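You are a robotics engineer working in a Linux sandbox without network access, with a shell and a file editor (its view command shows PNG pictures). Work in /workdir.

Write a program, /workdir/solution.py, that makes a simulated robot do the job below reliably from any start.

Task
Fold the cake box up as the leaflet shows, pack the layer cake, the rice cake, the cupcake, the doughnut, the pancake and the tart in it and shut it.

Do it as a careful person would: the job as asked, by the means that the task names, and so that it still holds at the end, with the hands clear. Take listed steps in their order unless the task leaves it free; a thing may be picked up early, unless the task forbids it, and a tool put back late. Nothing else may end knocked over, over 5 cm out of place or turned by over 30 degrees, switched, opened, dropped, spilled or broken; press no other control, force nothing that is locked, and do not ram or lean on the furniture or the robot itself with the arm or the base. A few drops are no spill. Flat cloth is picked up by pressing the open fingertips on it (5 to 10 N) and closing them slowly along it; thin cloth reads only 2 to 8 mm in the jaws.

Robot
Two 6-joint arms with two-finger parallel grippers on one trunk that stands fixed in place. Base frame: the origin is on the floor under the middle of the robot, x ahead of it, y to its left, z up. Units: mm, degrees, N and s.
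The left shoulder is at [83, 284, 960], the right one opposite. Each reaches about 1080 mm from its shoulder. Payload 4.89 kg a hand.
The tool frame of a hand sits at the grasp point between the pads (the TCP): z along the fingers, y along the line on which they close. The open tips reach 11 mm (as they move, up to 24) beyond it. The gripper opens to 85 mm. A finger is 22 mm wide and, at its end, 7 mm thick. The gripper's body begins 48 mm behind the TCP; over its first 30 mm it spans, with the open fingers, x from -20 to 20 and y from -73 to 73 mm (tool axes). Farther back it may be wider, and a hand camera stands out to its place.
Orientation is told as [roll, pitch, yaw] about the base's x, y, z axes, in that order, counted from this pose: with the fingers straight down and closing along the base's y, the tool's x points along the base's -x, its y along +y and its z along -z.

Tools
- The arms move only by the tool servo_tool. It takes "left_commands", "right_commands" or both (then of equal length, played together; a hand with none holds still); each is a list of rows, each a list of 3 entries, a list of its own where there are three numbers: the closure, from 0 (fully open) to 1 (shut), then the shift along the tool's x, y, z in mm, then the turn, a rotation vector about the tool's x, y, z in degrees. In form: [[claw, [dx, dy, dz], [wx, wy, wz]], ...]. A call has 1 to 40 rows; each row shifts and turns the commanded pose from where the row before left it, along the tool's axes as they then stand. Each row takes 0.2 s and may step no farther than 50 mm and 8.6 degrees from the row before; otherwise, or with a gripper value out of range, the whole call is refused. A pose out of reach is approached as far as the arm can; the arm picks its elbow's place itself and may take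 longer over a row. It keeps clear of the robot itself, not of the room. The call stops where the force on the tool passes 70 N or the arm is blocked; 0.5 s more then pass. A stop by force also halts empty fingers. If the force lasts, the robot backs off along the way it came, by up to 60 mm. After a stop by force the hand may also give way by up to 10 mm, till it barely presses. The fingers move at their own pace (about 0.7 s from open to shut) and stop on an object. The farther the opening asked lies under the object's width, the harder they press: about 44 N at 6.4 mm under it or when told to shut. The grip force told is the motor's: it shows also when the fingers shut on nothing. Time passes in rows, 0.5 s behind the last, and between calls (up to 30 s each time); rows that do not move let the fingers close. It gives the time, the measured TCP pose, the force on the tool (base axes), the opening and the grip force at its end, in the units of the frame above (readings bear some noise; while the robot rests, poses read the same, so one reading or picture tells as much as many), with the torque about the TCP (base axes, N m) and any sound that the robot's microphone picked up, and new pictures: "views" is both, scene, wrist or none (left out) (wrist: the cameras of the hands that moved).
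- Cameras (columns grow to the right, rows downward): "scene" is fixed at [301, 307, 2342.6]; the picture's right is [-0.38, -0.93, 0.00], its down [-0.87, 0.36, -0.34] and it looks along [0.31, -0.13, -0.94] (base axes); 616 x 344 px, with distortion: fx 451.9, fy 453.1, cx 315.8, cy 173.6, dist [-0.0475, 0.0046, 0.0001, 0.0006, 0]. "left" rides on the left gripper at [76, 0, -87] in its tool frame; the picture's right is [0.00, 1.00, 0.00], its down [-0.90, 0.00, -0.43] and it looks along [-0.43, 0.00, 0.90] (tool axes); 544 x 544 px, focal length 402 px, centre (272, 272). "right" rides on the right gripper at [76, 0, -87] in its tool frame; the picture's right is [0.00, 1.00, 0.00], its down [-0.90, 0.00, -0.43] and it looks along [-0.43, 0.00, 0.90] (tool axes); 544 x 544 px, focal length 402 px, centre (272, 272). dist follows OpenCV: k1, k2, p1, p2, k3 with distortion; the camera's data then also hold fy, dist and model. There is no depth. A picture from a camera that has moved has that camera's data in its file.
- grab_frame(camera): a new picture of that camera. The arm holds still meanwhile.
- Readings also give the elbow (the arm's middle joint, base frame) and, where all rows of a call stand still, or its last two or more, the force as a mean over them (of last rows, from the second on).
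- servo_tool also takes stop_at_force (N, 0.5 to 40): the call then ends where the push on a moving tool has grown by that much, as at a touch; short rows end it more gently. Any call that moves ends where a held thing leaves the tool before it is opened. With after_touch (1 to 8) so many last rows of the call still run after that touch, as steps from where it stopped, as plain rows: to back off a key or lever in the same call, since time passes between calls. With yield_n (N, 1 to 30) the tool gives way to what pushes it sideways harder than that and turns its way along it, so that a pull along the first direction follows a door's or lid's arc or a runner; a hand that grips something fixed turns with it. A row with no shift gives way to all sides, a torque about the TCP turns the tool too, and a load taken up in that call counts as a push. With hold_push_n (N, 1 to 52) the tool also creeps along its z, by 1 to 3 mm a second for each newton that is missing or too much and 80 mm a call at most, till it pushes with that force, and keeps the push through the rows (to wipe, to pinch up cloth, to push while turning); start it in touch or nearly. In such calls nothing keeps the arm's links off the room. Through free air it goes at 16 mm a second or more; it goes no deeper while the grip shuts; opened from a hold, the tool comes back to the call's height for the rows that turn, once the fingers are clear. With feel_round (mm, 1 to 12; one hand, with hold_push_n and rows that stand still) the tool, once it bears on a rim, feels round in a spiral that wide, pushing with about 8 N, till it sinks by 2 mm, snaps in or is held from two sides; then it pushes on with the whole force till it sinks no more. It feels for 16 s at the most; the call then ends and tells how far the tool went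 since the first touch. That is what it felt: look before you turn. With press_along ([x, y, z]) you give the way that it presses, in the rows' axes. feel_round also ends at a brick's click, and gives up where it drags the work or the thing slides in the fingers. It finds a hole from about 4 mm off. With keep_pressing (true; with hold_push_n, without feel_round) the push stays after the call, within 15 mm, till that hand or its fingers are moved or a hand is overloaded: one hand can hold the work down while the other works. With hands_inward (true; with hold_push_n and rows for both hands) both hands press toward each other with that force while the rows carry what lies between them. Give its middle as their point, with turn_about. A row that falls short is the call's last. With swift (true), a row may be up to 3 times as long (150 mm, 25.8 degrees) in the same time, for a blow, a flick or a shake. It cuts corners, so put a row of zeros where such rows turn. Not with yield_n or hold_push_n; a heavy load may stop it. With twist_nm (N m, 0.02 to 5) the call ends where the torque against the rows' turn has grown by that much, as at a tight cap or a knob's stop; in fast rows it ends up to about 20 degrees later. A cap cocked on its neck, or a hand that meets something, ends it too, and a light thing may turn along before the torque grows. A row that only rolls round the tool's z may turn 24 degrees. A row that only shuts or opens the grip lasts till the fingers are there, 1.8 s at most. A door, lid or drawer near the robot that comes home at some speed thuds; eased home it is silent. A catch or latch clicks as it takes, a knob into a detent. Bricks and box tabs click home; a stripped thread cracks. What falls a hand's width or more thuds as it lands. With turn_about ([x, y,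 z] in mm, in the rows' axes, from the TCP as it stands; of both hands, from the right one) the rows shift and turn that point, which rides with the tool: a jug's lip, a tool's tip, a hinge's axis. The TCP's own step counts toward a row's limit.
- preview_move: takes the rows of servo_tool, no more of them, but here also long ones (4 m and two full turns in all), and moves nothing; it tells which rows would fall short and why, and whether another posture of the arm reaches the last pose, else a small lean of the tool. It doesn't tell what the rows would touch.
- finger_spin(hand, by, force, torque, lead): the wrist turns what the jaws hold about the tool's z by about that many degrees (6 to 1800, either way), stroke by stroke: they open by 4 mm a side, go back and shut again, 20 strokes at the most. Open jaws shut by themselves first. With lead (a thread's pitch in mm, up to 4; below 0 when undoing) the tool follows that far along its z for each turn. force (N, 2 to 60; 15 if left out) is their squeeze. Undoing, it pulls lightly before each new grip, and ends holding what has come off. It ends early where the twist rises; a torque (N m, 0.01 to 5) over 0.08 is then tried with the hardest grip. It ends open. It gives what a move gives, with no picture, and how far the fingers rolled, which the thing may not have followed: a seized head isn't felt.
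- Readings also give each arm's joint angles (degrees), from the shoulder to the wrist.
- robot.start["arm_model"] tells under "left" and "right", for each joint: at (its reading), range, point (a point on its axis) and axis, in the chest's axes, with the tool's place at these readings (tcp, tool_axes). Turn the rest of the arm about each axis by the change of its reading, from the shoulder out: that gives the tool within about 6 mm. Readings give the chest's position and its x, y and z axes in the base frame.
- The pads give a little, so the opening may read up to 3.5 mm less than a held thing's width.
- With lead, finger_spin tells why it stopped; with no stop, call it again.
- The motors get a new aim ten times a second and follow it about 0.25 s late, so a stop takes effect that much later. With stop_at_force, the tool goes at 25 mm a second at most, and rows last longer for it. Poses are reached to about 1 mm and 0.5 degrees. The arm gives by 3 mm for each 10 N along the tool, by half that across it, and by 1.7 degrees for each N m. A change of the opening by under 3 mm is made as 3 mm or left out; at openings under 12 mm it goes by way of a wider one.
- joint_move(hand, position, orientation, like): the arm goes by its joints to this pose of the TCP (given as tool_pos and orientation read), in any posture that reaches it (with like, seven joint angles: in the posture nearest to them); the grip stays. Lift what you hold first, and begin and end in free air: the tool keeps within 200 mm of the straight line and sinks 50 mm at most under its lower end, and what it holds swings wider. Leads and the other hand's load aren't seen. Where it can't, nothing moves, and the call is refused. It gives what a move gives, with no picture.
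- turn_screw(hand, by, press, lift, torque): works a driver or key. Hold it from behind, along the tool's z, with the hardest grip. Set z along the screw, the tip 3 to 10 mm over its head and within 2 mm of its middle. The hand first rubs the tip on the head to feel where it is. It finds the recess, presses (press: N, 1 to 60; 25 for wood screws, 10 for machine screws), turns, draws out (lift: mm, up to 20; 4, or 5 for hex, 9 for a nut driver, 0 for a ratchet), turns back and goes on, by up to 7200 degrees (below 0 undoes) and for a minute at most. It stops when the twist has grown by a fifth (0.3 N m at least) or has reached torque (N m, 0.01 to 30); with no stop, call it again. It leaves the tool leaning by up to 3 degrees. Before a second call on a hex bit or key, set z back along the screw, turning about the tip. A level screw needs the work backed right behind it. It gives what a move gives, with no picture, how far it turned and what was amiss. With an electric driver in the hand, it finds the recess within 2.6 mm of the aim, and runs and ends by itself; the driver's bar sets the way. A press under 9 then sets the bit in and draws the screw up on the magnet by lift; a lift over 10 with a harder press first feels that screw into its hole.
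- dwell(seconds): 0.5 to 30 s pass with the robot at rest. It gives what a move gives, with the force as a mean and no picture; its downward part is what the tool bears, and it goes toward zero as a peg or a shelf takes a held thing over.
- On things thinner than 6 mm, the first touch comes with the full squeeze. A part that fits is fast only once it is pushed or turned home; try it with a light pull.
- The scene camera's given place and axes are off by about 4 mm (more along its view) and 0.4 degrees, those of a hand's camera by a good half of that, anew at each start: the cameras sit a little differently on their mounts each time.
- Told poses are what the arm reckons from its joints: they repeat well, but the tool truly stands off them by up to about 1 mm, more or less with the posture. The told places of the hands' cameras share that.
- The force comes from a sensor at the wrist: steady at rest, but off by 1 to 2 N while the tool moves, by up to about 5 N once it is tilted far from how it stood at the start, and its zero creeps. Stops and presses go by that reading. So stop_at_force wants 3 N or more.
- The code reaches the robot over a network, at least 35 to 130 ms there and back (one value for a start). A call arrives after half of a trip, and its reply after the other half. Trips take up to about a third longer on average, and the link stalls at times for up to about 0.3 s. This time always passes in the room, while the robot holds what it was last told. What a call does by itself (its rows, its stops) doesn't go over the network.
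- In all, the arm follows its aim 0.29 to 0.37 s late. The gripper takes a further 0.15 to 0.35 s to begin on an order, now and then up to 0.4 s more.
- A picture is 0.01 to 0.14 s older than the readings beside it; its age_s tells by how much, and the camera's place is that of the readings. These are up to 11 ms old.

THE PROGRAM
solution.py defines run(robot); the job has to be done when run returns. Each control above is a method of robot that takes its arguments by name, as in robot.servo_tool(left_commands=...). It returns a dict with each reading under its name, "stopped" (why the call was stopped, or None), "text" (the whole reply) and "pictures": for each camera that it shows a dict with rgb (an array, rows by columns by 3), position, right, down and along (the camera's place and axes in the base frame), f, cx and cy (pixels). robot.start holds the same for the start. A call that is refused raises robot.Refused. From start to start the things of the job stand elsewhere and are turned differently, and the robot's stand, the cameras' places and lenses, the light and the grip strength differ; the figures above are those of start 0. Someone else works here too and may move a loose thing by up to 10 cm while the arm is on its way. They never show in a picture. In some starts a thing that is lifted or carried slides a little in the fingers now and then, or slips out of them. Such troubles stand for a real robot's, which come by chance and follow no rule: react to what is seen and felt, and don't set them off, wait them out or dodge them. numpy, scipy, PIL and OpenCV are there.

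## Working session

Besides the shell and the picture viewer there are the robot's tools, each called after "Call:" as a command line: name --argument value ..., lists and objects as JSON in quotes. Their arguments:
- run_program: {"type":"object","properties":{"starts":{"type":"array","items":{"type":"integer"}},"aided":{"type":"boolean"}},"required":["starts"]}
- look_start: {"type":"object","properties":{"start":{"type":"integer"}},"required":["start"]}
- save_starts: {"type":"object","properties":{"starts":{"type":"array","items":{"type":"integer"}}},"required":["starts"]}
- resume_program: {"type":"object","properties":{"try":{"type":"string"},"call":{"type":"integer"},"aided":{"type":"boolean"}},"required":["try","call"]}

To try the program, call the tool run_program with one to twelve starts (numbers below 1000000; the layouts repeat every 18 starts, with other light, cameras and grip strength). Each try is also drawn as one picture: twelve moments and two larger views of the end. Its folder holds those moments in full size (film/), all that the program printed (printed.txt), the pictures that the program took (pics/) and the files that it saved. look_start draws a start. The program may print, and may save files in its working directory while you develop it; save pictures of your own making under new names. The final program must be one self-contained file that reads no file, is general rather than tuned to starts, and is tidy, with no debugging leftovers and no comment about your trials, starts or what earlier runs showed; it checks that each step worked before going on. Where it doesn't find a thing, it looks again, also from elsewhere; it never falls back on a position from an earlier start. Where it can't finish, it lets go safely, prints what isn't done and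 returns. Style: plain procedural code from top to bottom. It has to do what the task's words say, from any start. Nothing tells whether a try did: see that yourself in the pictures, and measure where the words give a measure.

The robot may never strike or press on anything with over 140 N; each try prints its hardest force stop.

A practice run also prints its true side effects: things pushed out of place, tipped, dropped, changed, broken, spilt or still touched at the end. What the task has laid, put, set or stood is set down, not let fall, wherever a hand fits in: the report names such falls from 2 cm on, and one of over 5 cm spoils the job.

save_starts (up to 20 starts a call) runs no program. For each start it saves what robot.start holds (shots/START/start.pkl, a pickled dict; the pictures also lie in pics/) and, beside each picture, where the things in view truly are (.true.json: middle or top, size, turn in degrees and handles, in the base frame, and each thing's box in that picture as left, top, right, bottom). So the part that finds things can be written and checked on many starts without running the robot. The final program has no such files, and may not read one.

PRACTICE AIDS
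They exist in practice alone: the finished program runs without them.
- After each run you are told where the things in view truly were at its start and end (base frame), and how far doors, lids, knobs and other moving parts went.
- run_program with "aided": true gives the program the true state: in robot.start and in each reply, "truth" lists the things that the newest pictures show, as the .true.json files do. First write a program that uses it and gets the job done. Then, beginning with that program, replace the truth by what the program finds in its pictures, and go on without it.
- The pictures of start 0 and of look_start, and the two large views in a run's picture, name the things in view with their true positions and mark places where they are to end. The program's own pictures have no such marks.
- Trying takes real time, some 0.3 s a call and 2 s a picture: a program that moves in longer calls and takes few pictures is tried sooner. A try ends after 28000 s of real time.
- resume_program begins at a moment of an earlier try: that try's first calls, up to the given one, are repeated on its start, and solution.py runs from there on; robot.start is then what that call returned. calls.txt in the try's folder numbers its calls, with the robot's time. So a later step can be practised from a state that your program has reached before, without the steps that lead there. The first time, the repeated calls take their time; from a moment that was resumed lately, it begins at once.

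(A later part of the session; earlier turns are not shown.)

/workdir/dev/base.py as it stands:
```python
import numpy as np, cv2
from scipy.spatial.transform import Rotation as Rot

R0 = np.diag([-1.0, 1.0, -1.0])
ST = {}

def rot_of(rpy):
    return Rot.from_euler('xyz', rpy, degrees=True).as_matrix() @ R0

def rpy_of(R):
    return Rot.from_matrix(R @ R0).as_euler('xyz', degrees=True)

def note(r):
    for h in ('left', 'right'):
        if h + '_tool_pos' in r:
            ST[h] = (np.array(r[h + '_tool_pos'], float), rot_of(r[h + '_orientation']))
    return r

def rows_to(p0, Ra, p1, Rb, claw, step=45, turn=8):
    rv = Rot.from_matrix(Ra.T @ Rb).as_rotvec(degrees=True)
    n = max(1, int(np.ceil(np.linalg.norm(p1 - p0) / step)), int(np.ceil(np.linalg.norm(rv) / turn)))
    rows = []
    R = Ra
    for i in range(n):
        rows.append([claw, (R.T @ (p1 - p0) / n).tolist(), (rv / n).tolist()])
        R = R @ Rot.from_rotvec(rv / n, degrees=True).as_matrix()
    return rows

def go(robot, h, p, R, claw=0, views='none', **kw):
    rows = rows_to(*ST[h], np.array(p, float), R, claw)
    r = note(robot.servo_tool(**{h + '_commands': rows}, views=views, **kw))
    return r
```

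```bash
cd /workdir; python3 -c "
import pickle,numpy as np
def ray(p,u,v):
    d=p['along']+p['right']*(u-p['cx'])/p['f']+p['down']*(v-p['cy'])/p['f']
    return d
d=pickle.load(open('shots/0/start.pkl','rb'))
p=d['pictures']['scene']
for u,v in [(240,155),(335,113),(158,302),(488,170),(408,31),(113,140)]:
    r=ray(p,u,v); print(p['position']+r*(740-p['position'][2])/r[2])
for u,v in [(210,92),(322,42)]:
  for z in (900,1000,1050):
    r=ray(p,u,v); print(p['position']+r*(z-p['position'][2])/r[2])
"

```

```text
[1015.62937072  328.536339    740.        ]
[1043.44101543  -78.28582534  740.        ]
[607.80861741 764.59538314 740.        ]
[ 603.23615863 -519.61568061  740.        ]
[1284.66306176 -518.2696983   740.        ]
[1260.98768984  763.60353975  740.        ]
[1219.1942541   346.92541274  900.        ]
[1155.54568526  344.15781169 1000.        ]
[1123.72140083  342.77401116 1050.        ]
[1264.70893012 -111.86987116  900.        ]
[1197.9053165   -82.83411134 1000.        ]
[1164.50350969  -68.31623143 1050.        ]
```

```bash
cd /workdir; cat dev/base.py > solution.py; cat >> solution.py <<'EOF'

import pickle
def run(robot):
    note(robot.start)
    print(robot.start['truth'])
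    out = []
    def shot(h, p, rpy):
        r = go(robot, h, p, rot_of(rpy), views='wrist')
        print(r['text'])
        out.append(r)
    shot('left', [850, 125, 1000], [0, -35, 0])
    shot('left', [1050, 260, 990], [0, -35, 0])
    shot('left', [1050, 125, 990], [0, -35, 0])
    shot('left', [1050, 0, 990], [0, -35, 0])
    shot('left', [1010, 0, 910], [0, -35, 0])
    shot('left', [1010, 125, 910], [0, -35, 0])
    shot('left', [1010, 260, 910], [0, -35, 0])
    shot('left', [980, 190, 840], [0, -35, 0])
    shot('left', [980, 50, 840], [0, -35, 0])
    shot('left', [850, 100, 1100], [0, 0, 0])
    shot('left', [900, 100, 1150], [0, 15, 0])
    shot('left', [880, 0, 900], [0, 15, 0])
    shot('left', [900, -100, 900], [0, 15, 0])
    shot('left', [820, 200, 900], [0, 15, 0])
    pickle.dump(out, open('shots0.pkl', 'wb'))
EOF
```

```text
(no output)
```

Call:
run_program --starts '[0]' --aided true

```text
start 0: the program ran to its end; ended at 25 s after 14 calls; force stops 0; side effects: none; picture: runs/003_start0/film.png
truly, at the start (base frame, mm): cake box middle [842.0, 8.0, 741.0], turned 17.0 degrees; layer cake middle [879.0, 631.0, 765.0], turned 155.0 degrees; cake box inside top [841.0, 10.0, 743.0], turned 17.0 degrees; rice cake middle [758.0, -331.0, 765.0], turned -52.0 degrees; cupcake middle [831.0, 561.0, 767.0], turned 143.0 degrees; doughnut middle [833.0, -290.0, 760.0], turned -64.0 degrees; pancake middle [782.0, 491.0, 761.0], turned 158.0 degrees; tart middle [908.0, -250.0, 761.0], turned -49.0 degrees; cake box lid flap middle [751.0, 297.0, 741.0], turned to 0.0 degrees (shut 90.0, open 0.0); cake box left lid wing middle [674.0, 175.0, 741.0], turned to 0.0 degrees (shut 90.0, open 0.0); cake box lid middle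 [780.0, 205.0, 741.0], turned to 0.0 degrees (shut 90.0, open 0.0); leaf board middle [831.0, 561.0, 745.0], turned 148.0 degrees; cake box right lid wing middle [885.0, 241.0, 741.0], turned to 0.0 degrees (shut 90.0, open 0.0); cake box left back ear middle [695.0, 72.0, 741.0], turned to 0.0 degrees (shut 90.0, open 0.0); cake box back wall middle [810.0, 109.0, 741.0], turned to -0.0 degrees (shut 90.0, open 0.0)
truly, at the end (base frame, mm): cake box middle [842.0, 8.0, 741.0], turned 17.0 degrees; layer cake middle [879.0, 631.0, 765.0], turned 155.0 degrees; cake box inside top [841.0, 10.0, 743.0], turned 17.0 degrees; rice cake middle [758.0, -331.0, 765.0], turned -52.0 degrees; cupcake middle [831.0, 561.0, 767.0], turned 143.0 degrees; doughnut middle [833.0, -290.0, 760.0], turned -64.0 degrees; pancake middle [782.0, 491.0, 761.0], turned 158.0 degrees; tart middle [908.0, -250.0, 761.0], turned -49.0 degrees; cake box lid middle [780.0, 205.0, 741.0], turned to 0.0 degrees (shut 90.0, open 0.0); cake box right lid wing middle [885.0, 241.0, 741.0], turned to 0.0 degrees (shut 90.0, open 0.0); cake box back wall middle [810.0, 109.0, 741.0], turned to -0.0 degrees (shut 90.0, open 0.0); cake box lid flap middle [751.0, 297.0, 741.0], turned to 0.0 degrees (shut 90.0, open 0.0); cake box right back ear middle [925.0, 145.0, 741.0], turned to 0.0 degrees (shut 90.0, open 0.0); cake box left lid wing middle [674.0, 175.0, 741.0], turned to 0.0 degrees (shut 90.0, open 0.0); cake box left back ear middle [695.0, 72.0, 741.0], turned to 0.0 degrees (shut 90.0, open 0.0); cake box right side middle [957.0, 44.0, 741.0], turned to 0.0 degrees (shut 90.0, open 0.0)
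truly, parts that move: cake box lid flap turns from 90 (shut) to 0 (open) degrees: 0 at the start, 0 to 0 on the way, 0 at the end; cake box left lid wing turns from 90 (shut) to 0 (open) degrees: 0 at the start, 0 to 0 on the way, 0 at the end; cake box lid turns from 90 (shut) to 0 (open) degrees: 0 at the start, 0 to 0 on the way, 0 at the end; cake box right lid wing turns from 90 (shut) to 0 (open) degrees: 0 at the start, 0 to 0 on the way, 0 at the end; cake box left back ear turns from 90 (shut) to 0 (open) degrees: 0 at the start, 0 to 0 on the way, 0 at the end; cake box back wall turns from 90 (shut) to 0 (open) degrees: -0 at the start, -0 to -0 on the way, -0 at the end; cake box right back ear turns from 90 (shut) to 0 (open) degrees: 0 at the start, 0 to 0 on the way, 0 at the end; cake box right side turns from 90 (shut) to 0 (open) degrees: 0 at the start, 0 to 0 on the way, 0 at the end
[-0.4, -3.3, -0.2]
left_wrist_force: [0.9, 0.3, -0.2]
left_moment: [-0.04, 0.13, 0.0]
left_opening: 85.3
left_gripper_force: 0.1
left_joint angles: [13.5, 63.6, 0.0, 3.9, 70.7, 90.3, 13.3]
left_elbow: [429.1, 325.0, 1149.0]
left hand out of reach, approached as far as the arm can: row 1 (row 1: joint 3 at its end (1 is at the shoulder); short by 30.0 mm and 3.0 degrees)
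right_tool_pos: [421.2, -574.4, 1097.5]
right_orientation: [0.0, 0.0, 0.0]
right_wrist_force: [0.7, 0.2, -0.1]
right_moment: [-0.02, 0.09, 0.02]
right_opening: 85.3
right_gripper_force: 0.0
right_joint angles: [-43.1, -16.7, 0.0, 110.7, 94.1, 90.0, -43.1]
right_elbow: [-24.0, -331.1, 1367.0]
left joints allow a turn about the tool's z of: [180.0, -160.0]
chest position: [0.2, -0.2, 960.1]
chest axes: [[1.0, 0.0, -0.0001], [0.0, 1.0, 0.0], [0.0001, 0.0, 1.0]]
clock: 22.7
left_tool_pos: [861.2, 87.6, 1059.6]
left_orientation: [-0.4, -3.2, -0.2]
left_wrist_force: [0.6, 0.9, -0.3]
left_moment: [-0.11, 0.07, -0.01]
left_opening: 85.3
left_gripper_force: 0.1
left_joint angles: [13.8, 62.9, 0.0, 5.8, 72.0, 90.4, 13.6]
left_elbow: [426.1, 323.0, 1152.9]
left hand out of reach, approached as far as the arm can: row 1 (row 1: joint 3 at its end (1 is at the shoulder); short by 37.0 mm and 3.0 degrees)
right_tool_pos: [421.1, -574.4, 1097.6]
right_orientation: [0.0, 0.0, 0.0]
right_wrist_force: [0.8, 0.4, 0.4]
right_moment: [-0.05, 0.11, 0.01]
right_opening: 85.3
right_gripper_force: 0.0
right_joint angles: [-43.1, -16.7, 0.0, 110.7, 94.1, 90.0, -43.1]
right_elbow: [-24.0, -331.1, 1367.0]
left joints allow a turn about the tool's z of: [180.0, -160.0]
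chest position: [0.1, -0.2, 960.1]
chest axes: [[1.0, 0.0, 0.0], [0.0, 1.0, 0.0], [0.0, 0.0, 1.0]]
clock: 24.5
left_tool_pos: [819.9, 200.6, 900.6]
left_orientation: [0.0, 15.2, -0.2]
left_wrist_force: [-0.4, 0.7, 0.5]
left_moment: [-0.08, -0.08, 0.03]
left_opening: 85.3
left_gripper_force: 0.1
left_joint angles: [5.9, 56.5, 0.0, 38.6, 80.0, 88.5, 5.5]
left_elbow: [412.0, 376.9, 1194.9]
right_tool_pos: [421.2, -574.3, 1097.6]
right_orientation: [0.0, 0.0, 0.0]
right_wrist_force: [0.6, 0.8, 0.3]
right_moment: [-0.12, 0.08, 0.01]
right_opening: 85.3
right_gripper_force: 0.0
right_joint angles: [-43.1, -16.7, 0.0, 110.7, 94.1, 90.0, -43.1]
right_elbow: [-24.0, -331.1, 1367.0]
left joints allow a turn about the tool's z of: [180.0, -170.0]
chest position: [0.2, -0.1, 960.1]
chest axes: [[1.0, 0.0001, -0.0001], [-0.0001, 1.0, -0.0001], [0.0001, 0.0001, 1.0]]
```

```bash
cd /workdir; ls -R runs/003_start0 | head -80; cat runs/003_start0/calls.txt; grep -E "left_tool_pos|left_orient|reach|left_joint" runs/003_start0/printed.txt; head -c 1500 runs/003_start0/printed.txt
```

```text
runs/003_start0:
calls.txt
film
film.png
pics
printed.txt
shots0.pkl
solution.py

runs/003_start0/film:
00_0s.png
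01_0s.png
02_6s.png
03_6s.png
04_11s.png
05_11s.png
06_17s.png
07_17s.png
08_23s.png
09_23s.png
10_25s.png
11_25s.png

runs/003_start0/pics:
000_left.json
000_left.png
000_right.json
000_right.png
000_scene.json
000_scene.png
001_left.json
001_left.png
002_left.json
002_left.png
004_left.json
004_left.png
005_left.json
005_left.png
006_left.json
006_left.png
007_left.json
007_left.png
009_left.json
009_left.png
010_left.json
010_left.png
011_left.json
011_left.png
013_left.json
013_left.png
014_left.json
014_left.png
015_left.json
015_left.png
016_left.json
016_left.png
018_left.json
018_left.png
1 3.2 s servo_tool
2 6.0 s servo_tool
3 7.5 s servo_tool
4 8.6 s servo_tool
5 10.1 s servo_tool
6 11.4 s servo_tool
7 13.7 s servo_tool
8 15.0 s servo_tool
9 16.6 s servo_tool
10 18.8 s servo_tool
11 19.8 s servo_tool
12 20.9 s servo_tool
13 22.7 s servo_tool
14 24.5 s servo_tool
left_tool_pos: [849.9, 126.2, 1000.5]
left_orientation: [-0.1, -35.0, 0.1]
left_joint angles: [13.5, 37.5, 0.0, 75.7, 147.5, 97.6, 11.2]
left_tool_pos: [1050.5, 258.1, 989.8]
left_orientation: [-0.1, -35.0, 0.1]
left_joint angles: [1.9, 64.2, 0.0, 27.8, 127.0, 91.0, 1.6]
left_tool_pos: [1047.9, 147.5, 989.0]
left_orientation: [0.2, -35.1, -0.2]
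left_joint angles: [9.2, 77.4, 0.0, 1.1, 113.3, 95.3, 7.3]
left hand out of reach, approached as far as the arm can: row 3 (row 3: joint 3 at its end (1 is at the shoulder); short by 23.0 mm and 0.0 degrees)
left_tool_pos: [1047.1, 142.5, 988.5]
left_orientation: [0.1, -35.3, -0.2]
left_joint angles: [9.5, 77.5, 0.0, 1.2, 113.6, 95.4, 7.6]
left hand out of reach, approached as far as the arm can: row 1 (row 1: joint 3 at its end (1 is at the shoulder); short by 31.0 mm and 0.0 degrees)
left_tool_pos: [1019.3, 44.7, 934.5]
left_orientation: [0.1, -35.3, -0.2]
left_joint angles: [16.1, 81.3, 0.0, 1.2, 116.7, 99.2, 13.1]
left hand out of reach, approached as far as the arm can: row 3 (row 3: joint 3 at its end (1 is at the shoulder); short by 11.0 mm and 0.0 degrees)
left_tool_pos: [1010.2, 125.3, 910.2]
left_orientation: [-0.5, -35.2, 0.1]
left_joint angles: [10.9, 65.5, 0.0, 37.0, 137.3, 95.9, 9.0]
left_tool_pos: [1009.8, 261.4, 909.7]
left_orientation: [0.3, -34.9, 0.1]
left_joint angles: [1.8, 58.9, 0.0, 50.3, 144.0, 91.4, 1.6]
left_tool_pos: [979.8, 190.3, 840.4]
left_orientation: [0.3, -35.0, 0.1]
left_joint angles: [7.0, 61.5, 0.0, 56.0, 152.2, 94.4, 5.9]
left_tool_pos: [978.2, 49.5, 839.2]
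left_orientation: [-0.4, -35.0, 0.1]
left_joint angles: [16.4, 69.5, 0.0, 39.4, 142.9, 99.0, 13.6]
left_tool_pos: [862.9, 95.6, 1072.3]
left_orientation: [-0.2, -4.2, -0.2]
left_joint angles: [13.3, 62.4, 0.0, 5.1, 71.6, 90.7, 13.1]
left hand out of reach, approached as far as the arm can: row 7 (row 7: joint 3 at its end (1 is at the shoulder); short by 32.0 mm and 4.0 degrees)
left_tool_pos: [862.0, 95.8, 1073.1]
left_orientation: [-0.2, -4.1, -0.2]
left_joint angles: [13.3, 62.0, 0.0, 5.9, 71.9, 90.7, 13.1]
left hand out of reach, approached as far as the arm can: row 1 (row 1: joint 3 at its end (1 is at the shoulder); short by 28.0 mm and 6.0 degrees)
left_tool_pos: [862.2, 91.8, 1063.4]
left_orientation: [-0.4, -3.3, -0.2]
left_joint angles: [13.5, 63.6, 0.0, 3.9, 70.7, 90.3, 13.3]
left hand out of reach, approached as far as the arm can: row 1 (row 1: joint 3 at its end (1 is at the shoulder); short by 30.0 mm and 3.0 degrees)
left_tool_pos: [861.2, 87.6, 1059.6]
left_orientation: [-0.4, -3.2, -0.2]
left_joint angles: [13.8, 62.9, 0.0, 5.8, 72.0, 90.4, 13.6]
left hand out of reach, approached as far as the arm can: row 1 (row 1: joint 3 at its end (1 is at the shoulder); short by 37.0 mm and 3.0 degrees)
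left_tool_pos: [819.9, 200.6, 900.6]
left_orientation: [0.0, 15.2, -0.2]
left_joint angles: [5.9, 56.5, 0.0, 38.6, 80.0, 88.5, 5.5]
[{'name': 'cake box', 'centre': [842.0, 8.0, 741.0], 'size': [193.0, 163.0, 3.0], 'yaw': 17.0, 'tilt': 0, 'foot_top_z': [740.0, 743.0]}, {'name': 'layer cake', 'centre': [879.0, 631.0, 765.0], 'size': [44.0, 34.0, 31.0], 'yaw': 155.0, 'tilt': 0, 'foot_top_z': [750.0, 781.0]}, {'name': 'cake box inside', 'top': [841.0, 10.0, 743.0], 'size': [166.0, 126.0], 'yaw': 17.0}, {'name': 'rice cake', 'centre': [758.0, -331.0, 765.0], 'size': [44.0, 34.0, 31.0], 'yaw': -52.0, 'tilt': 0, 'foot_top_z': [750.0, 781.0]}, {'name': 'cupcake', 'centre': [831.0, 561.0, 767.0], 'size': [43.0, 43.0, 35.0], 'yaw': 143.0, 'tilt': 0, 'foot_top_z': [750.0, 785.0]}, {'name': 'doughnut', 'centre': [833.0, -290.0, 760.0], 'size': [48.0, 46.0, 20.0], 'yaw': -64.0, 'tilt': 0, 'foot_top_z': [750.0, 770.0]}, {'name': 'pancake', 'centre': [782.0, 491.0, 761.0], 'size': [52.0, 30.0, 23.0], 'yaw': 158.0, 'tilt': 0, 'foot_top_z': [750.0, 773.0]}, {'name': 'tart', 'centre': [908.0, -250.0, 761.0], 'size': [44.0, 44.0, 22.0], 'yaw': -49.0, 'tilt': 0, 'foot_top_z': [750.0, 771.0]}, {'name': 'cake box lid flap', 'centre': [751.0, 297.0, 741.0], 'handles': [[748.0, 308.0, 741.0]], 'moves': 'turns', 'axis': [0.95, 0.3, 0.0], 'pivot': [757.0, 278.0, 741.0], 'now': 0.0, 'shut_open': [90.0, 0.0]}, {'name': 'cake box left lid wing', 'centre': [674.0, 175.0, 741.0], 'handles': [[658.0, 181.0, 741.0]], 'moves': 'turns', 'axis': [-0.3, 0.95, 0.0], 'pivot': [692.0, 178.0, 741.0], 'now': 0.0, 'shut_open': [90.0, 0.0]}, {'name
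```

View /workdir/runs/003_start0/film.png

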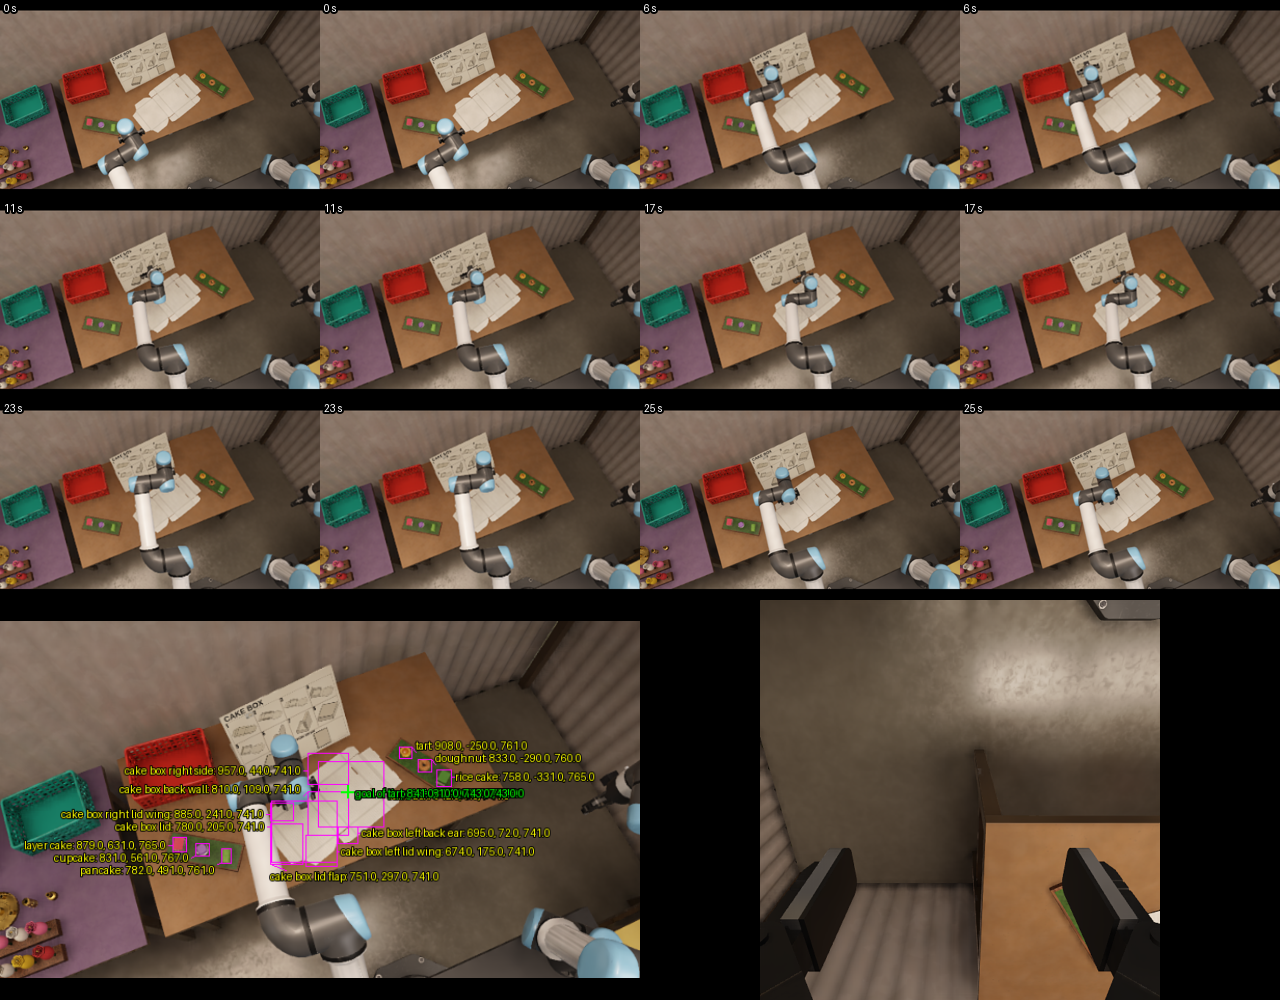

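```bash
cd /workdir; python3 -c "
from PIL import Image
import glob
fs=sorted(glob.glob('runs/003_start0/pics/*_left.png'))[1:]
W=Image.new('RGB',(544*3,544*3))
for i,f in enumerate(fs[:9]):
    W.paste(Image.open(f).rotate(180),((i%3)*544,(i//3)*544))
W.save('/tmp/a.png')
W=Image.new('RGB',(544*2,544))
for i,f in enumerate([fs[9],fs[13]]):
    W.paste(Image.open(f).rotate(180),((i%3)*544,(i//3)*544))
W.save('/tmp/b.png')
"
```

```text
(no output)
```

View /tmp/a.png

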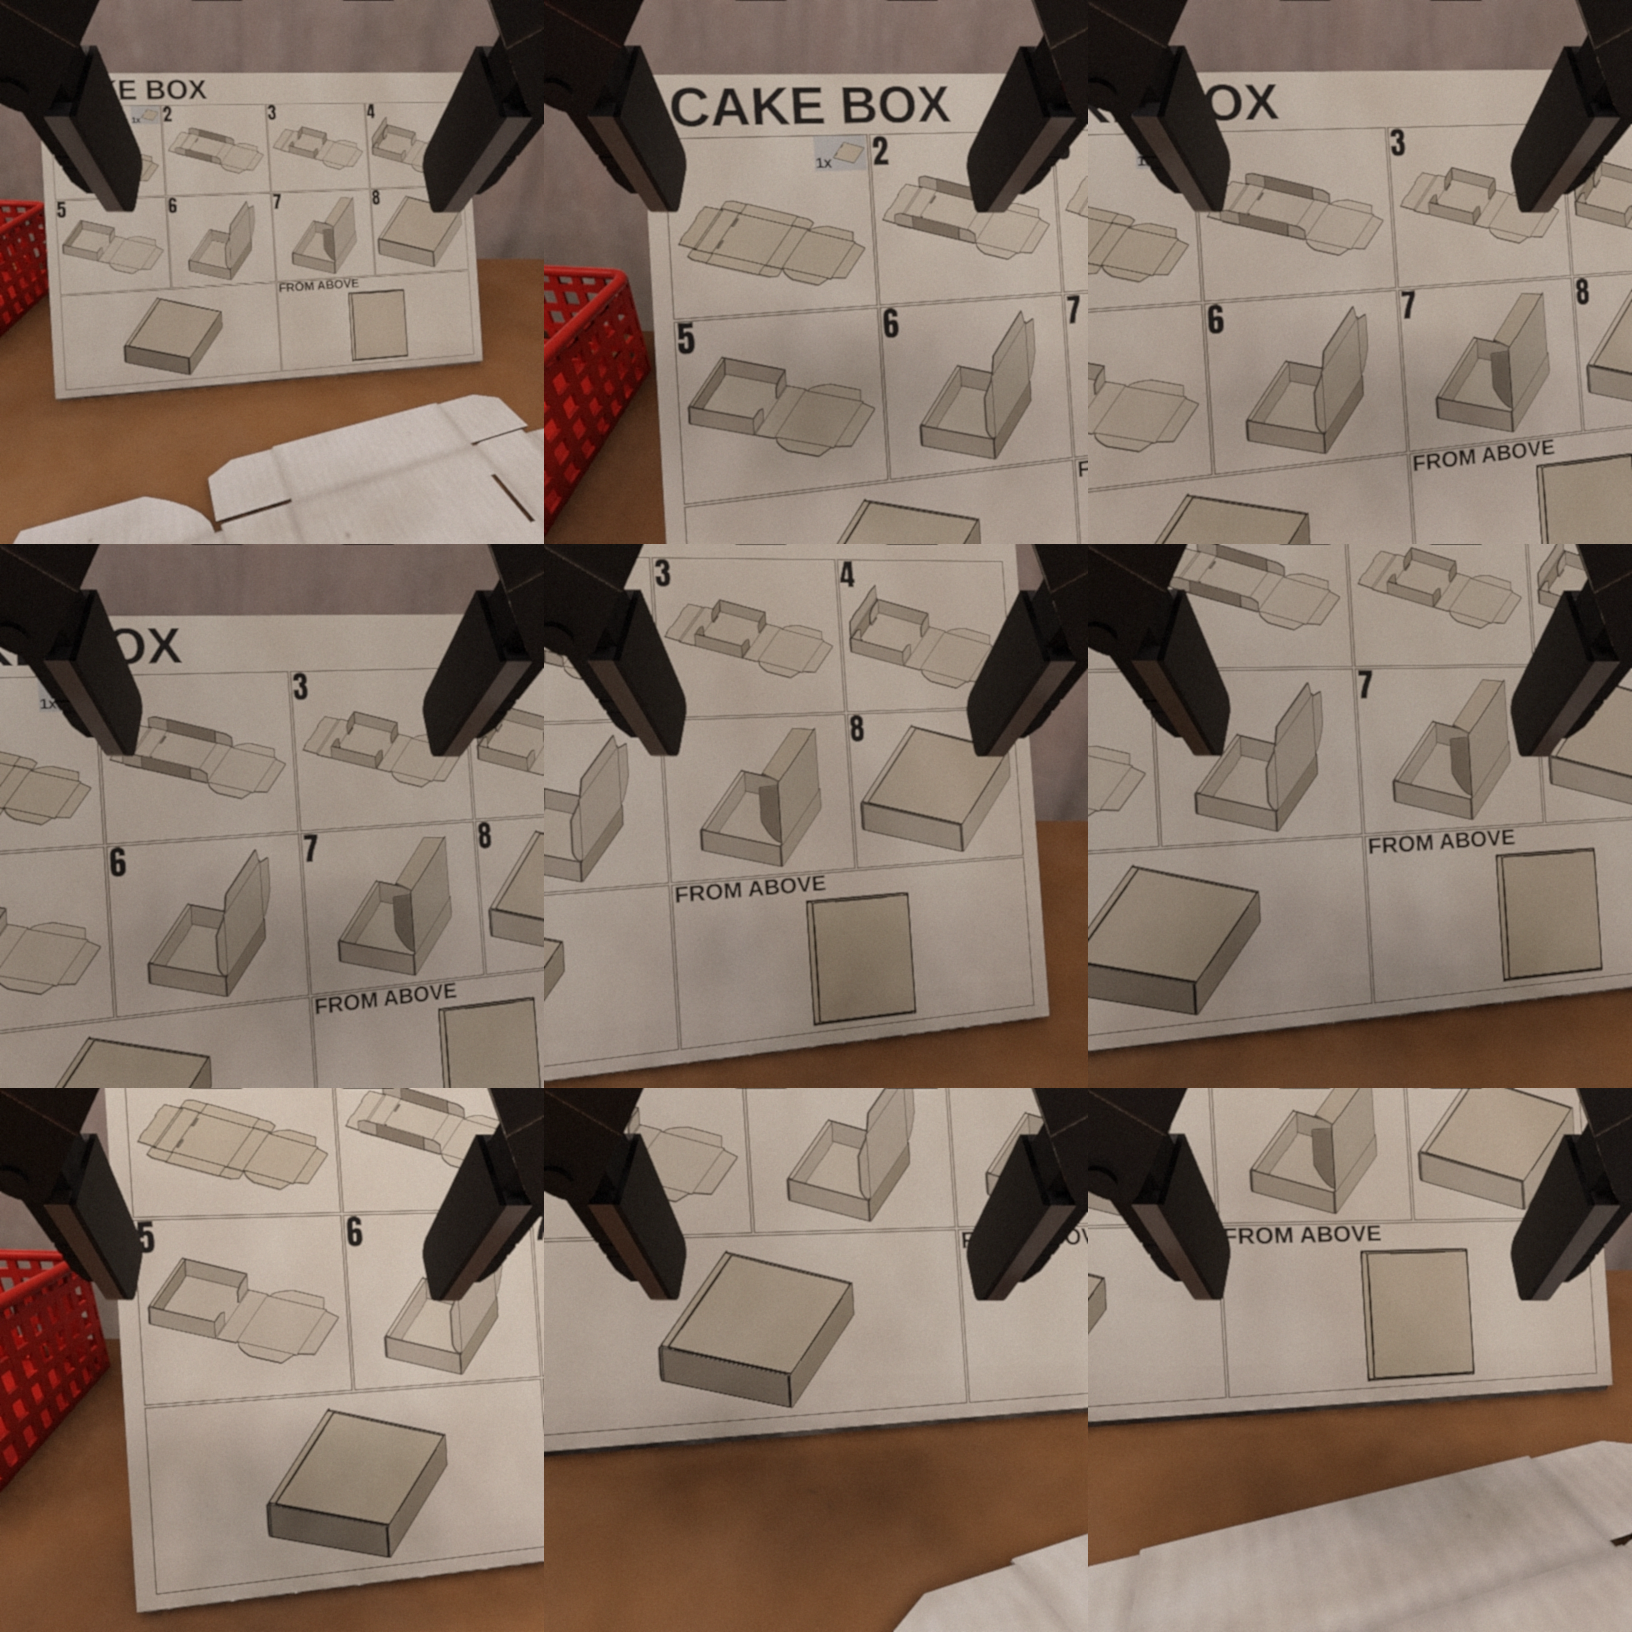

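View /tmp/b.png

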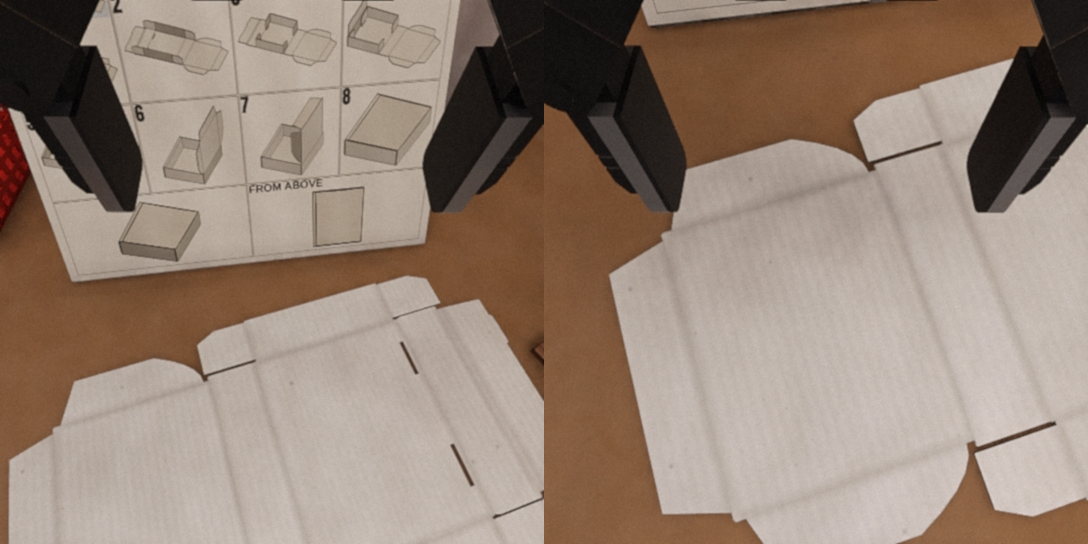

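```bash
cd /workdir; cat > dev/geom.py <<'EOF'
import json,pickle,numpy as np,collections
A=collections.defaultdict(lambda: collections.defaultdict(list))
for i in range(18):
    T={}
    for c in ['scene','left','right']:
        for t in json.load(open(f'shots/{i}/pics/000_{c}.true.json'))['things']:
            T[t['name']]=t
    b=T['cake box']; c=np.array(b['centre']); a=np.radians(b['yaw'])
    R=np.array([[np.cos(a),-np.sin(a),0],[np.sin(a),np.cos(a),0],[0,0,1]])
    for n,t in T.items():
        if 'pivot' in t:
            A[n]['centre'].append(R.T@(np.array(t['centre'])-c))
            A[n]['pivot'].append(R.T@(np.array(t['pivot'])-c))
            A[n]['axis'].append(R.T@(np.array(t['axis'])))
            A[n]['so'].append(t['shut_open'])
            if 'handles' in t: A[n]['h'].append(R.T@(np.array(t['handles'][0])-c))
    A['inside']['centre'].append(R.T@(np.array(T['cake box inside']['top'])-c))
np.set_printoptions(precision=1,suppress=True)
for n,d in sorted(A.items()):
    print(n,len(d['centre']),{k:np.round(np.mean(v,0),1).tolist() for k,v in d.items()})
EOF
python3 dev/geom.py
cat > dev/rect.py <<'EOF'
import pickle,numpy as np,cv2
out=pickle.load(open('runs/003_start0/shots0.pkl','rb'))
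c=np.array([842,8,741.]);a=np.radians(17.3)
R=np.array([[np.cos(a),-np.sin(a),0],[np.sin(a),np.cos(a),0],[0,0,1]])
s=3
xs=np.arange(-170,170,1/s);ys=np.arange(-200,350,1/s)
Y,X=np.meshgrid(ys,xs)
P=np.stack([X,Y,0*X+1.5],-1)@R.T+c
ims=[]
for k in (9,13):
    p=out[k]['pictures']['left']
    d=P-p['position']
    z=d@p['along']
    u=d@p['right']/z*p['f']+p['cx'];v=d@p['down']/z*p['f']+p['cy']
    im=cv2.remap(p['rgb'],u.astype('f4')-0.5,v.astype('f4')-0.5,cv2.INTER_CUBIC)
    for x in range(-150,170,50):
        cv2.line(im,(0,(x+170)*s),(12,(x+170)*s),(0,255,0)); cv2.putText(im,str(x),(14,(x+170)*s+4),0,0.45,(0,255,0))
    for y in range(-200,350,50):
        cv2.line(im,((y+200)*s,0),((y+200)*s,12),(0,255,0)); cv2.putText(im,str(y),((y+200)*s-10,26),0,0.45,(0,255,0))
    ims.append(im)
cv2.imwrite('/tmp/a.png',ims[0][...,::-1])
cv2.imwrite('/tmp/b.png',ims[1][...,::-1])
EOF
python3 dev/rect.py
```

```text
cake box back wall 5 {'centre': [0.1, 105.9, 0.0], 'pivot': [-0.3, 81.8, 0.0], 'axis': [1.0, 0.0, 0.0], 'so': [90.0, 0.0]}
cake box front wall 10 {'centre': [0.2, -105.7, 0.0], 'pivot': [0.0, -81.5, 0.0], 'axis': [-1.0, -0.0, 0.0], 'so': [90.0, 0.0]}
cake box inner wall 12 {'centre': [-0.0, -160.0, 0.0], 'pivot': [-0.1, -136.4, 0.0], 'axis': [-1.0, 0.0, 0.0], 'so': [90.0, 0.0], 'h': [0.1, -175.6, 0.0]}
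cake box left back ear 4 {'centre': [-120.7, 105.3, 0.0], 'pivot': [-121.2, 78.1, 0.0], 'axis': [1.0, -0.0, 0.0], 'so': [90.0, 0.0], 'h': [-110.8, 125.7, 0.0]}
cake box left front ear 8 {'centre': [-120.4, -107.4, 0.0], 'pivot': [-121.3, -78.2, 0.0], 'axis': [-1.0, 0.0, 0.0], 'so': [90.0, 0.0], 'h': [-110.9, -129.9, 0.0]}
cake box left lid wing 8 {'centre': [-110.7, 209.3, 0.0], 'pivot': [-92.3, 206.5, 0.0], 'axis': [-0.0, 1.0, 0.0], 'so': [90.0, 0.0], 'h': [-124.3, 220.3, 0.0]}
cake box left side 2 {'centre': [-120.7, -0.1, 0.0], 'pivot': [-96.8, -0.2, 0.0], 'axis': [-0.0, 1.0, 0.0], 'so': [90.0, 0.0]}
cake box lid 12 {'centre': [0.1, 206.5, 0.0], 'pivot': [0.0, 129.7, 0.0], 'axis': [1.0, -0.0, 0.0], 'so': [90.0, 0.0]}
cake box lid flap 14 {'centre': [-0.3, 302.3, 0.0], 'pivot': [-0.2, 282.6, 0.0], 'axis': [1.0, -0.0, 0.0], 'so': [90.0, 0.0], 'h': [-0.2, 314.6, 0.0]}
cake box right back ear 9 {'centre': [120.3, 105.2, 0.0], 'pivot': [121.1, 78.4, 0.0], 'axis': [1.0, 0.0, 0.0], 'so': [90.0, 0.0], 'h': [116.1, 126.0, 0.0]}
cake box right front ear 12 {'centre': [120.5, -107.4, 0.0], 'pivot': [121.2, -78.2, 0.0], 'axis': [-1.0, 0.0, 0.0], 'so': [90.0, 0.0], 'h': [116.3, -130.2, 0.0]}
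cake box right lid wing 12 {'centre': [110.6, 209.3, 0.0], 'pivot': [92.1, 206.3, 0.0], 'axis': [-0.0, -1.0, 0.0], 'so': [90.0, 0.0], 'h': [124.3, 220.4, 0.0]}
cake box right side 10 {'centre': [120.6, 0.1, 0.0], 'pivot': [96.5, 0.1, 0.0], 'axis': [0.0, -1.0, 0.0], 'so': [90.0, 0.0]}
cake box wall top 12 {'centre': [-0.0, -133.2, 0.0], 'pivot': [0.1, -129.5, 0.0], 'axis': [-1.0, 0.0, 0.0], 'so': [90.0, 0.0]}
inside 18 {'centre': [0.0, 1.8, 2.0]}
```

View /tmp/a.png

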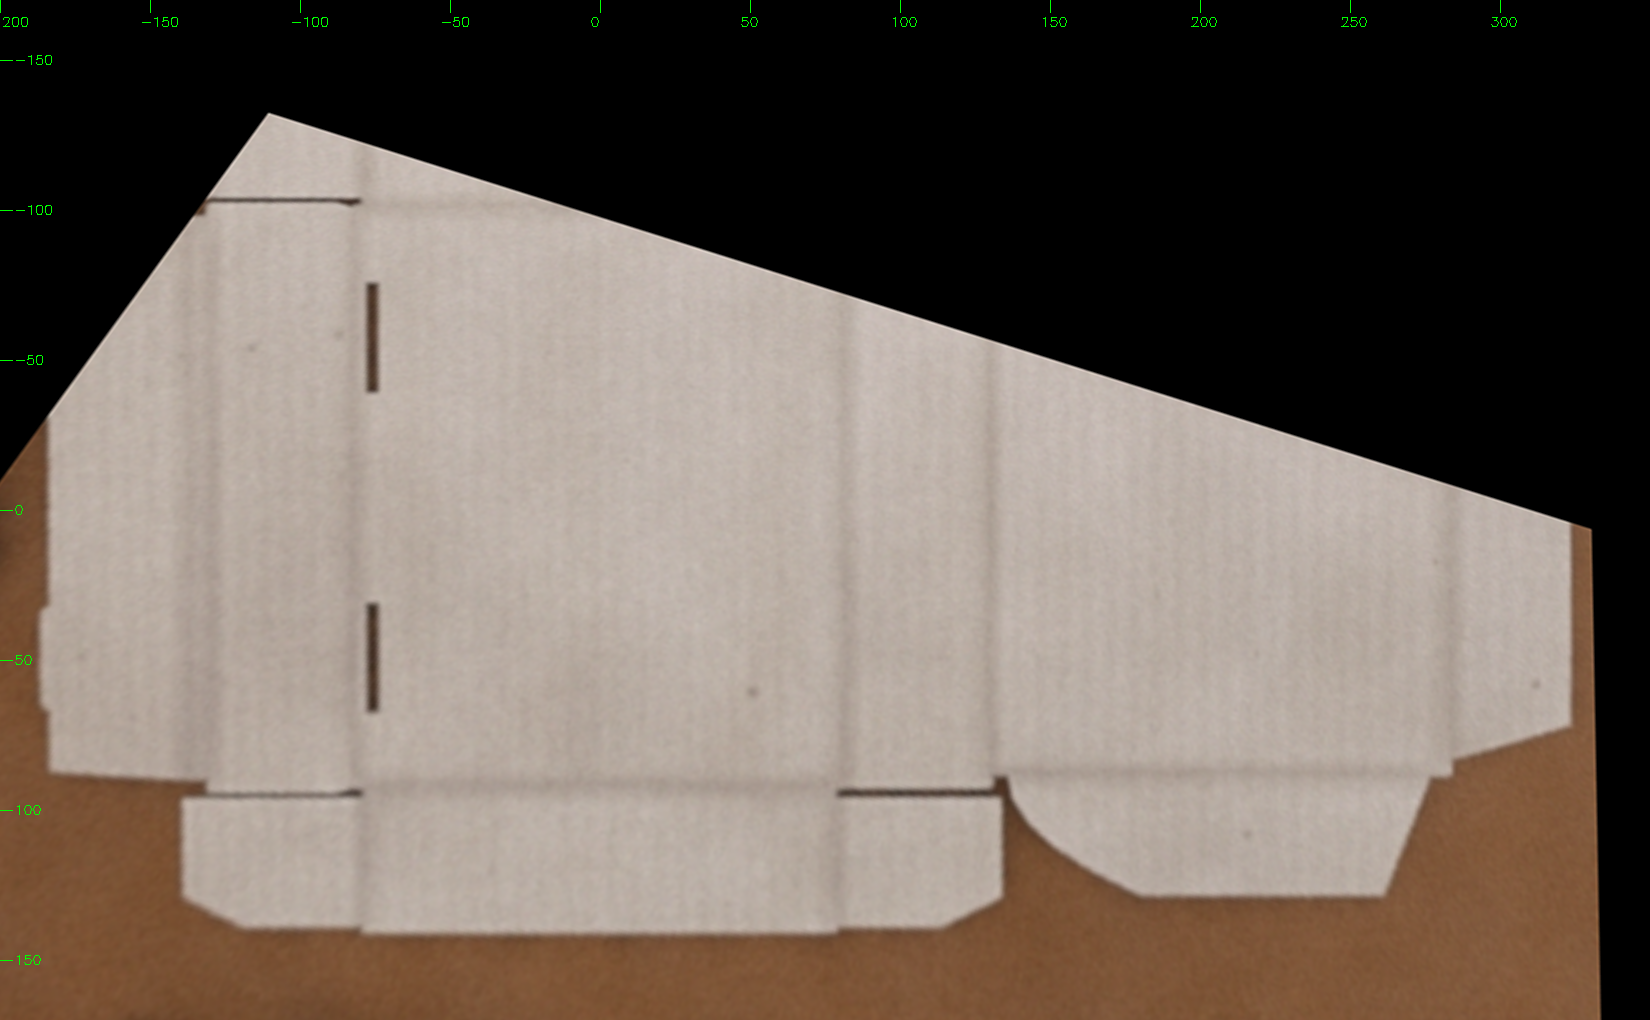

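```bash
cd /workdir; python3 -c "import mujoco" ; python3 -c "import matplotlib"
cat > dev/base.py <<'EOF'
import numpy as np, cv2, pickle
from scipy.spatial.transform import Rotation as Rot

R0 = np.diag([-1.0, 1.0, -1.0])
ST = {}
CL = {'left': 0.0, 'right': 0.0}
TR = {}
np.set_printoptions(precision=1, suppress=True, linewidth=200)

def rv(axis, deg):
    a = np.array(axis, float)
    return Rot.from_rotvec(a / np.linalg.norm(a) * deg, degrees=True).as_matrix()

def rot_of(rpy):
    return Rot.from_euler('xyz', rpy, degrees=True).as_matrix() @ R0

def rpy_of(R):
    return Rot.from_matrix(R @ R0).as_euler('xyz', degrees=True)

def note(r):
    for h in ('left', 'right'):
        if h + '_tool_pos' in r:
            ST[h] = (np.array(r[h + '_tool_pos'], float), rot_of(r[h + '_orientation']))
    for t in r.get('truth') or []:
        TR[t['name'].replace('cake box ', '')] = t
    for l in r['text'].split('\n'):
        if ':' not in l or not l.startswith(('left_', 'right_', 'clock', 'chest', 'left joints', 'right joints')):
            print('   !', l[:260])
    return r

def rows_of(start, ways, step=45, turn=8):
    p0, Ra = start
    rows = []
    for p1, Rb, claw in ways:
        p1 = np.array(p1, float)
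        w = Rot.from_matrix(Ra.T @ Rb).as_rotvec(degrees=True)
        n = max(1, int(np.ceil(np.linalg.norm(p1 - p0) / step)), int(np.ceil(np.linalg.norm(w) / turn)))
        R = Ra
        for i in range(n):
            rows.append([claw, (R.T @ (p1 - p0) / n).tolist(), (w / n).tolist()])
            R = R @ Rot.from_rotvec(w / n, degrees=True).as_matrix()
        p0, Ra = p1, Rb
    return rows

def path(robot, h, ways, views='none', step=45, turn=8, **kw):
    rows = rows_of(ST[h], ways, step, turn)
    CL[h] = ways[-1][2]
    for i in range(0, len(rows), 40):
        r = note(robot.servo_tool(**{h + '_commands': rows[i:i + 40]}, views=views if i + 40 >= len(rows) else 'none', **kw))
    return r

def go(robot, h, p, R=None, claw=None, **kw):
    return path(robot, h, [(p, ST[h][1] if R is None else R, CL[h] if claw is None else claw)], **kw)

def show(r, h, tag=''):
    print(tag, h[0], np.array(r[h + '_tool_pos']), np.array(r[h + '_orientation']), 'F', np.array(r[h + '_wrist_force']), 'op', r[h + '_opening'], r[h + '_gripper_force'], 't', r['clock'])

def angles(r):
    b = [t for t in r['truth'] if t['name'] == 'cake box']
    print('     ', {t['name'][9:]: t['now'] for t in r['truth'] if 'now' in t}, [(t['centre'], t['yaw'], t['tilt']) for t in b])
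EOF
cat dev/base.py > solution.py; cat >> solution.py <<'EOF'

def run(robot):
    note(robot.start)
    c = np.array([842, 8, 740.]); B = rv([0,0,1], 17.3)
    W = lambda x, y, z: c + B @ np.array([x, y, z], float)
    Rr = B @ R0
    # tip length
    go(robot, 'right', W(-175, 0, 100), Rr, 0)
    for cl in (0, 0.25, 0.5, 0.75, 1.0):
        go(robot, 'right', W(-175, 0, 40), Rr, cl)
        r = go(robot, 'right', W(-175, 0, 0), step=3, stop_at_force=4)
        show(r, 'right', 'touch %s' % cl)
        r = go(robot, 'right', ST['right'][0]); show(r, 'right', ' zero row')
        go(robot, 'right', W(-175, 0, 40))
    Rl = rv([0.6, 0.8, 0], 0) @ rv([1, 0.3, 0], -35) @ rv([0,0,1], -73) @ R0
    go(robot, 'left', W(20, 60, 100), Rl, 1)
    r = go(robot, 'left', W(20, 60, 35)); show(r, 'left')
    r = go(robot, 'left', W(20, 60, 0), step=3, stop_at_force=4); show(r, 'left', 'touch')
    r = go(robot, 'left', ST['left'][0], hold_push_n=15, keep_pressing=True, press_along=(ST['left'][1].T @ [0,0,-1]).tolist()); show(r, 'left', 'press')
    go(robot, 'right', W(-165, 0, 40), Rr, 0.5)
    r = go(robot, 'right', W(-165, 0, 0), step=3, stop_at_force=4); show(r, 'right', 'touch')
    z0 = ST['right'][0][2] - 740 + 1.8
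    r = go(robot, 'right', W(-165, 0, z0)); show(r, 'right', 'hover')
    r = go(robot, 'right', W(-145, 0, z0), step=1, stop_at_force=4, views='both'); show(r, 'right', 'edge'); angles(r)
    e = B.T @ (ST['right'][0] - c)
    print(e)
    def arc(a):
        a = np.radians(a)
        return W(e[0] + 0.5 + 48 * (1 - np.cos(a)), 0, e[2] + 48 * np.sin(a))
    for a0, a1 in ((0, 10), (10, 20), (20, 40)):
        r = path(robot, 'right', [(arc(a), Rr, 0.5) for a in np.arange(a0 + 2, a1 + 1, 2)], views='wrist'); show(r, 'right', a1); angles(r)
    r = go(robot, 'right', arc(40) + B @ [-25, 0, -25], views='both'); show(r, 'right', 'off'); angles(r)
EOF
```

```text
Traceback (most recent call last):
  File "<string>", line 1, in <module>
    import matplotlib
ModuleNotFoundError: No module named 'matplotlib'
```

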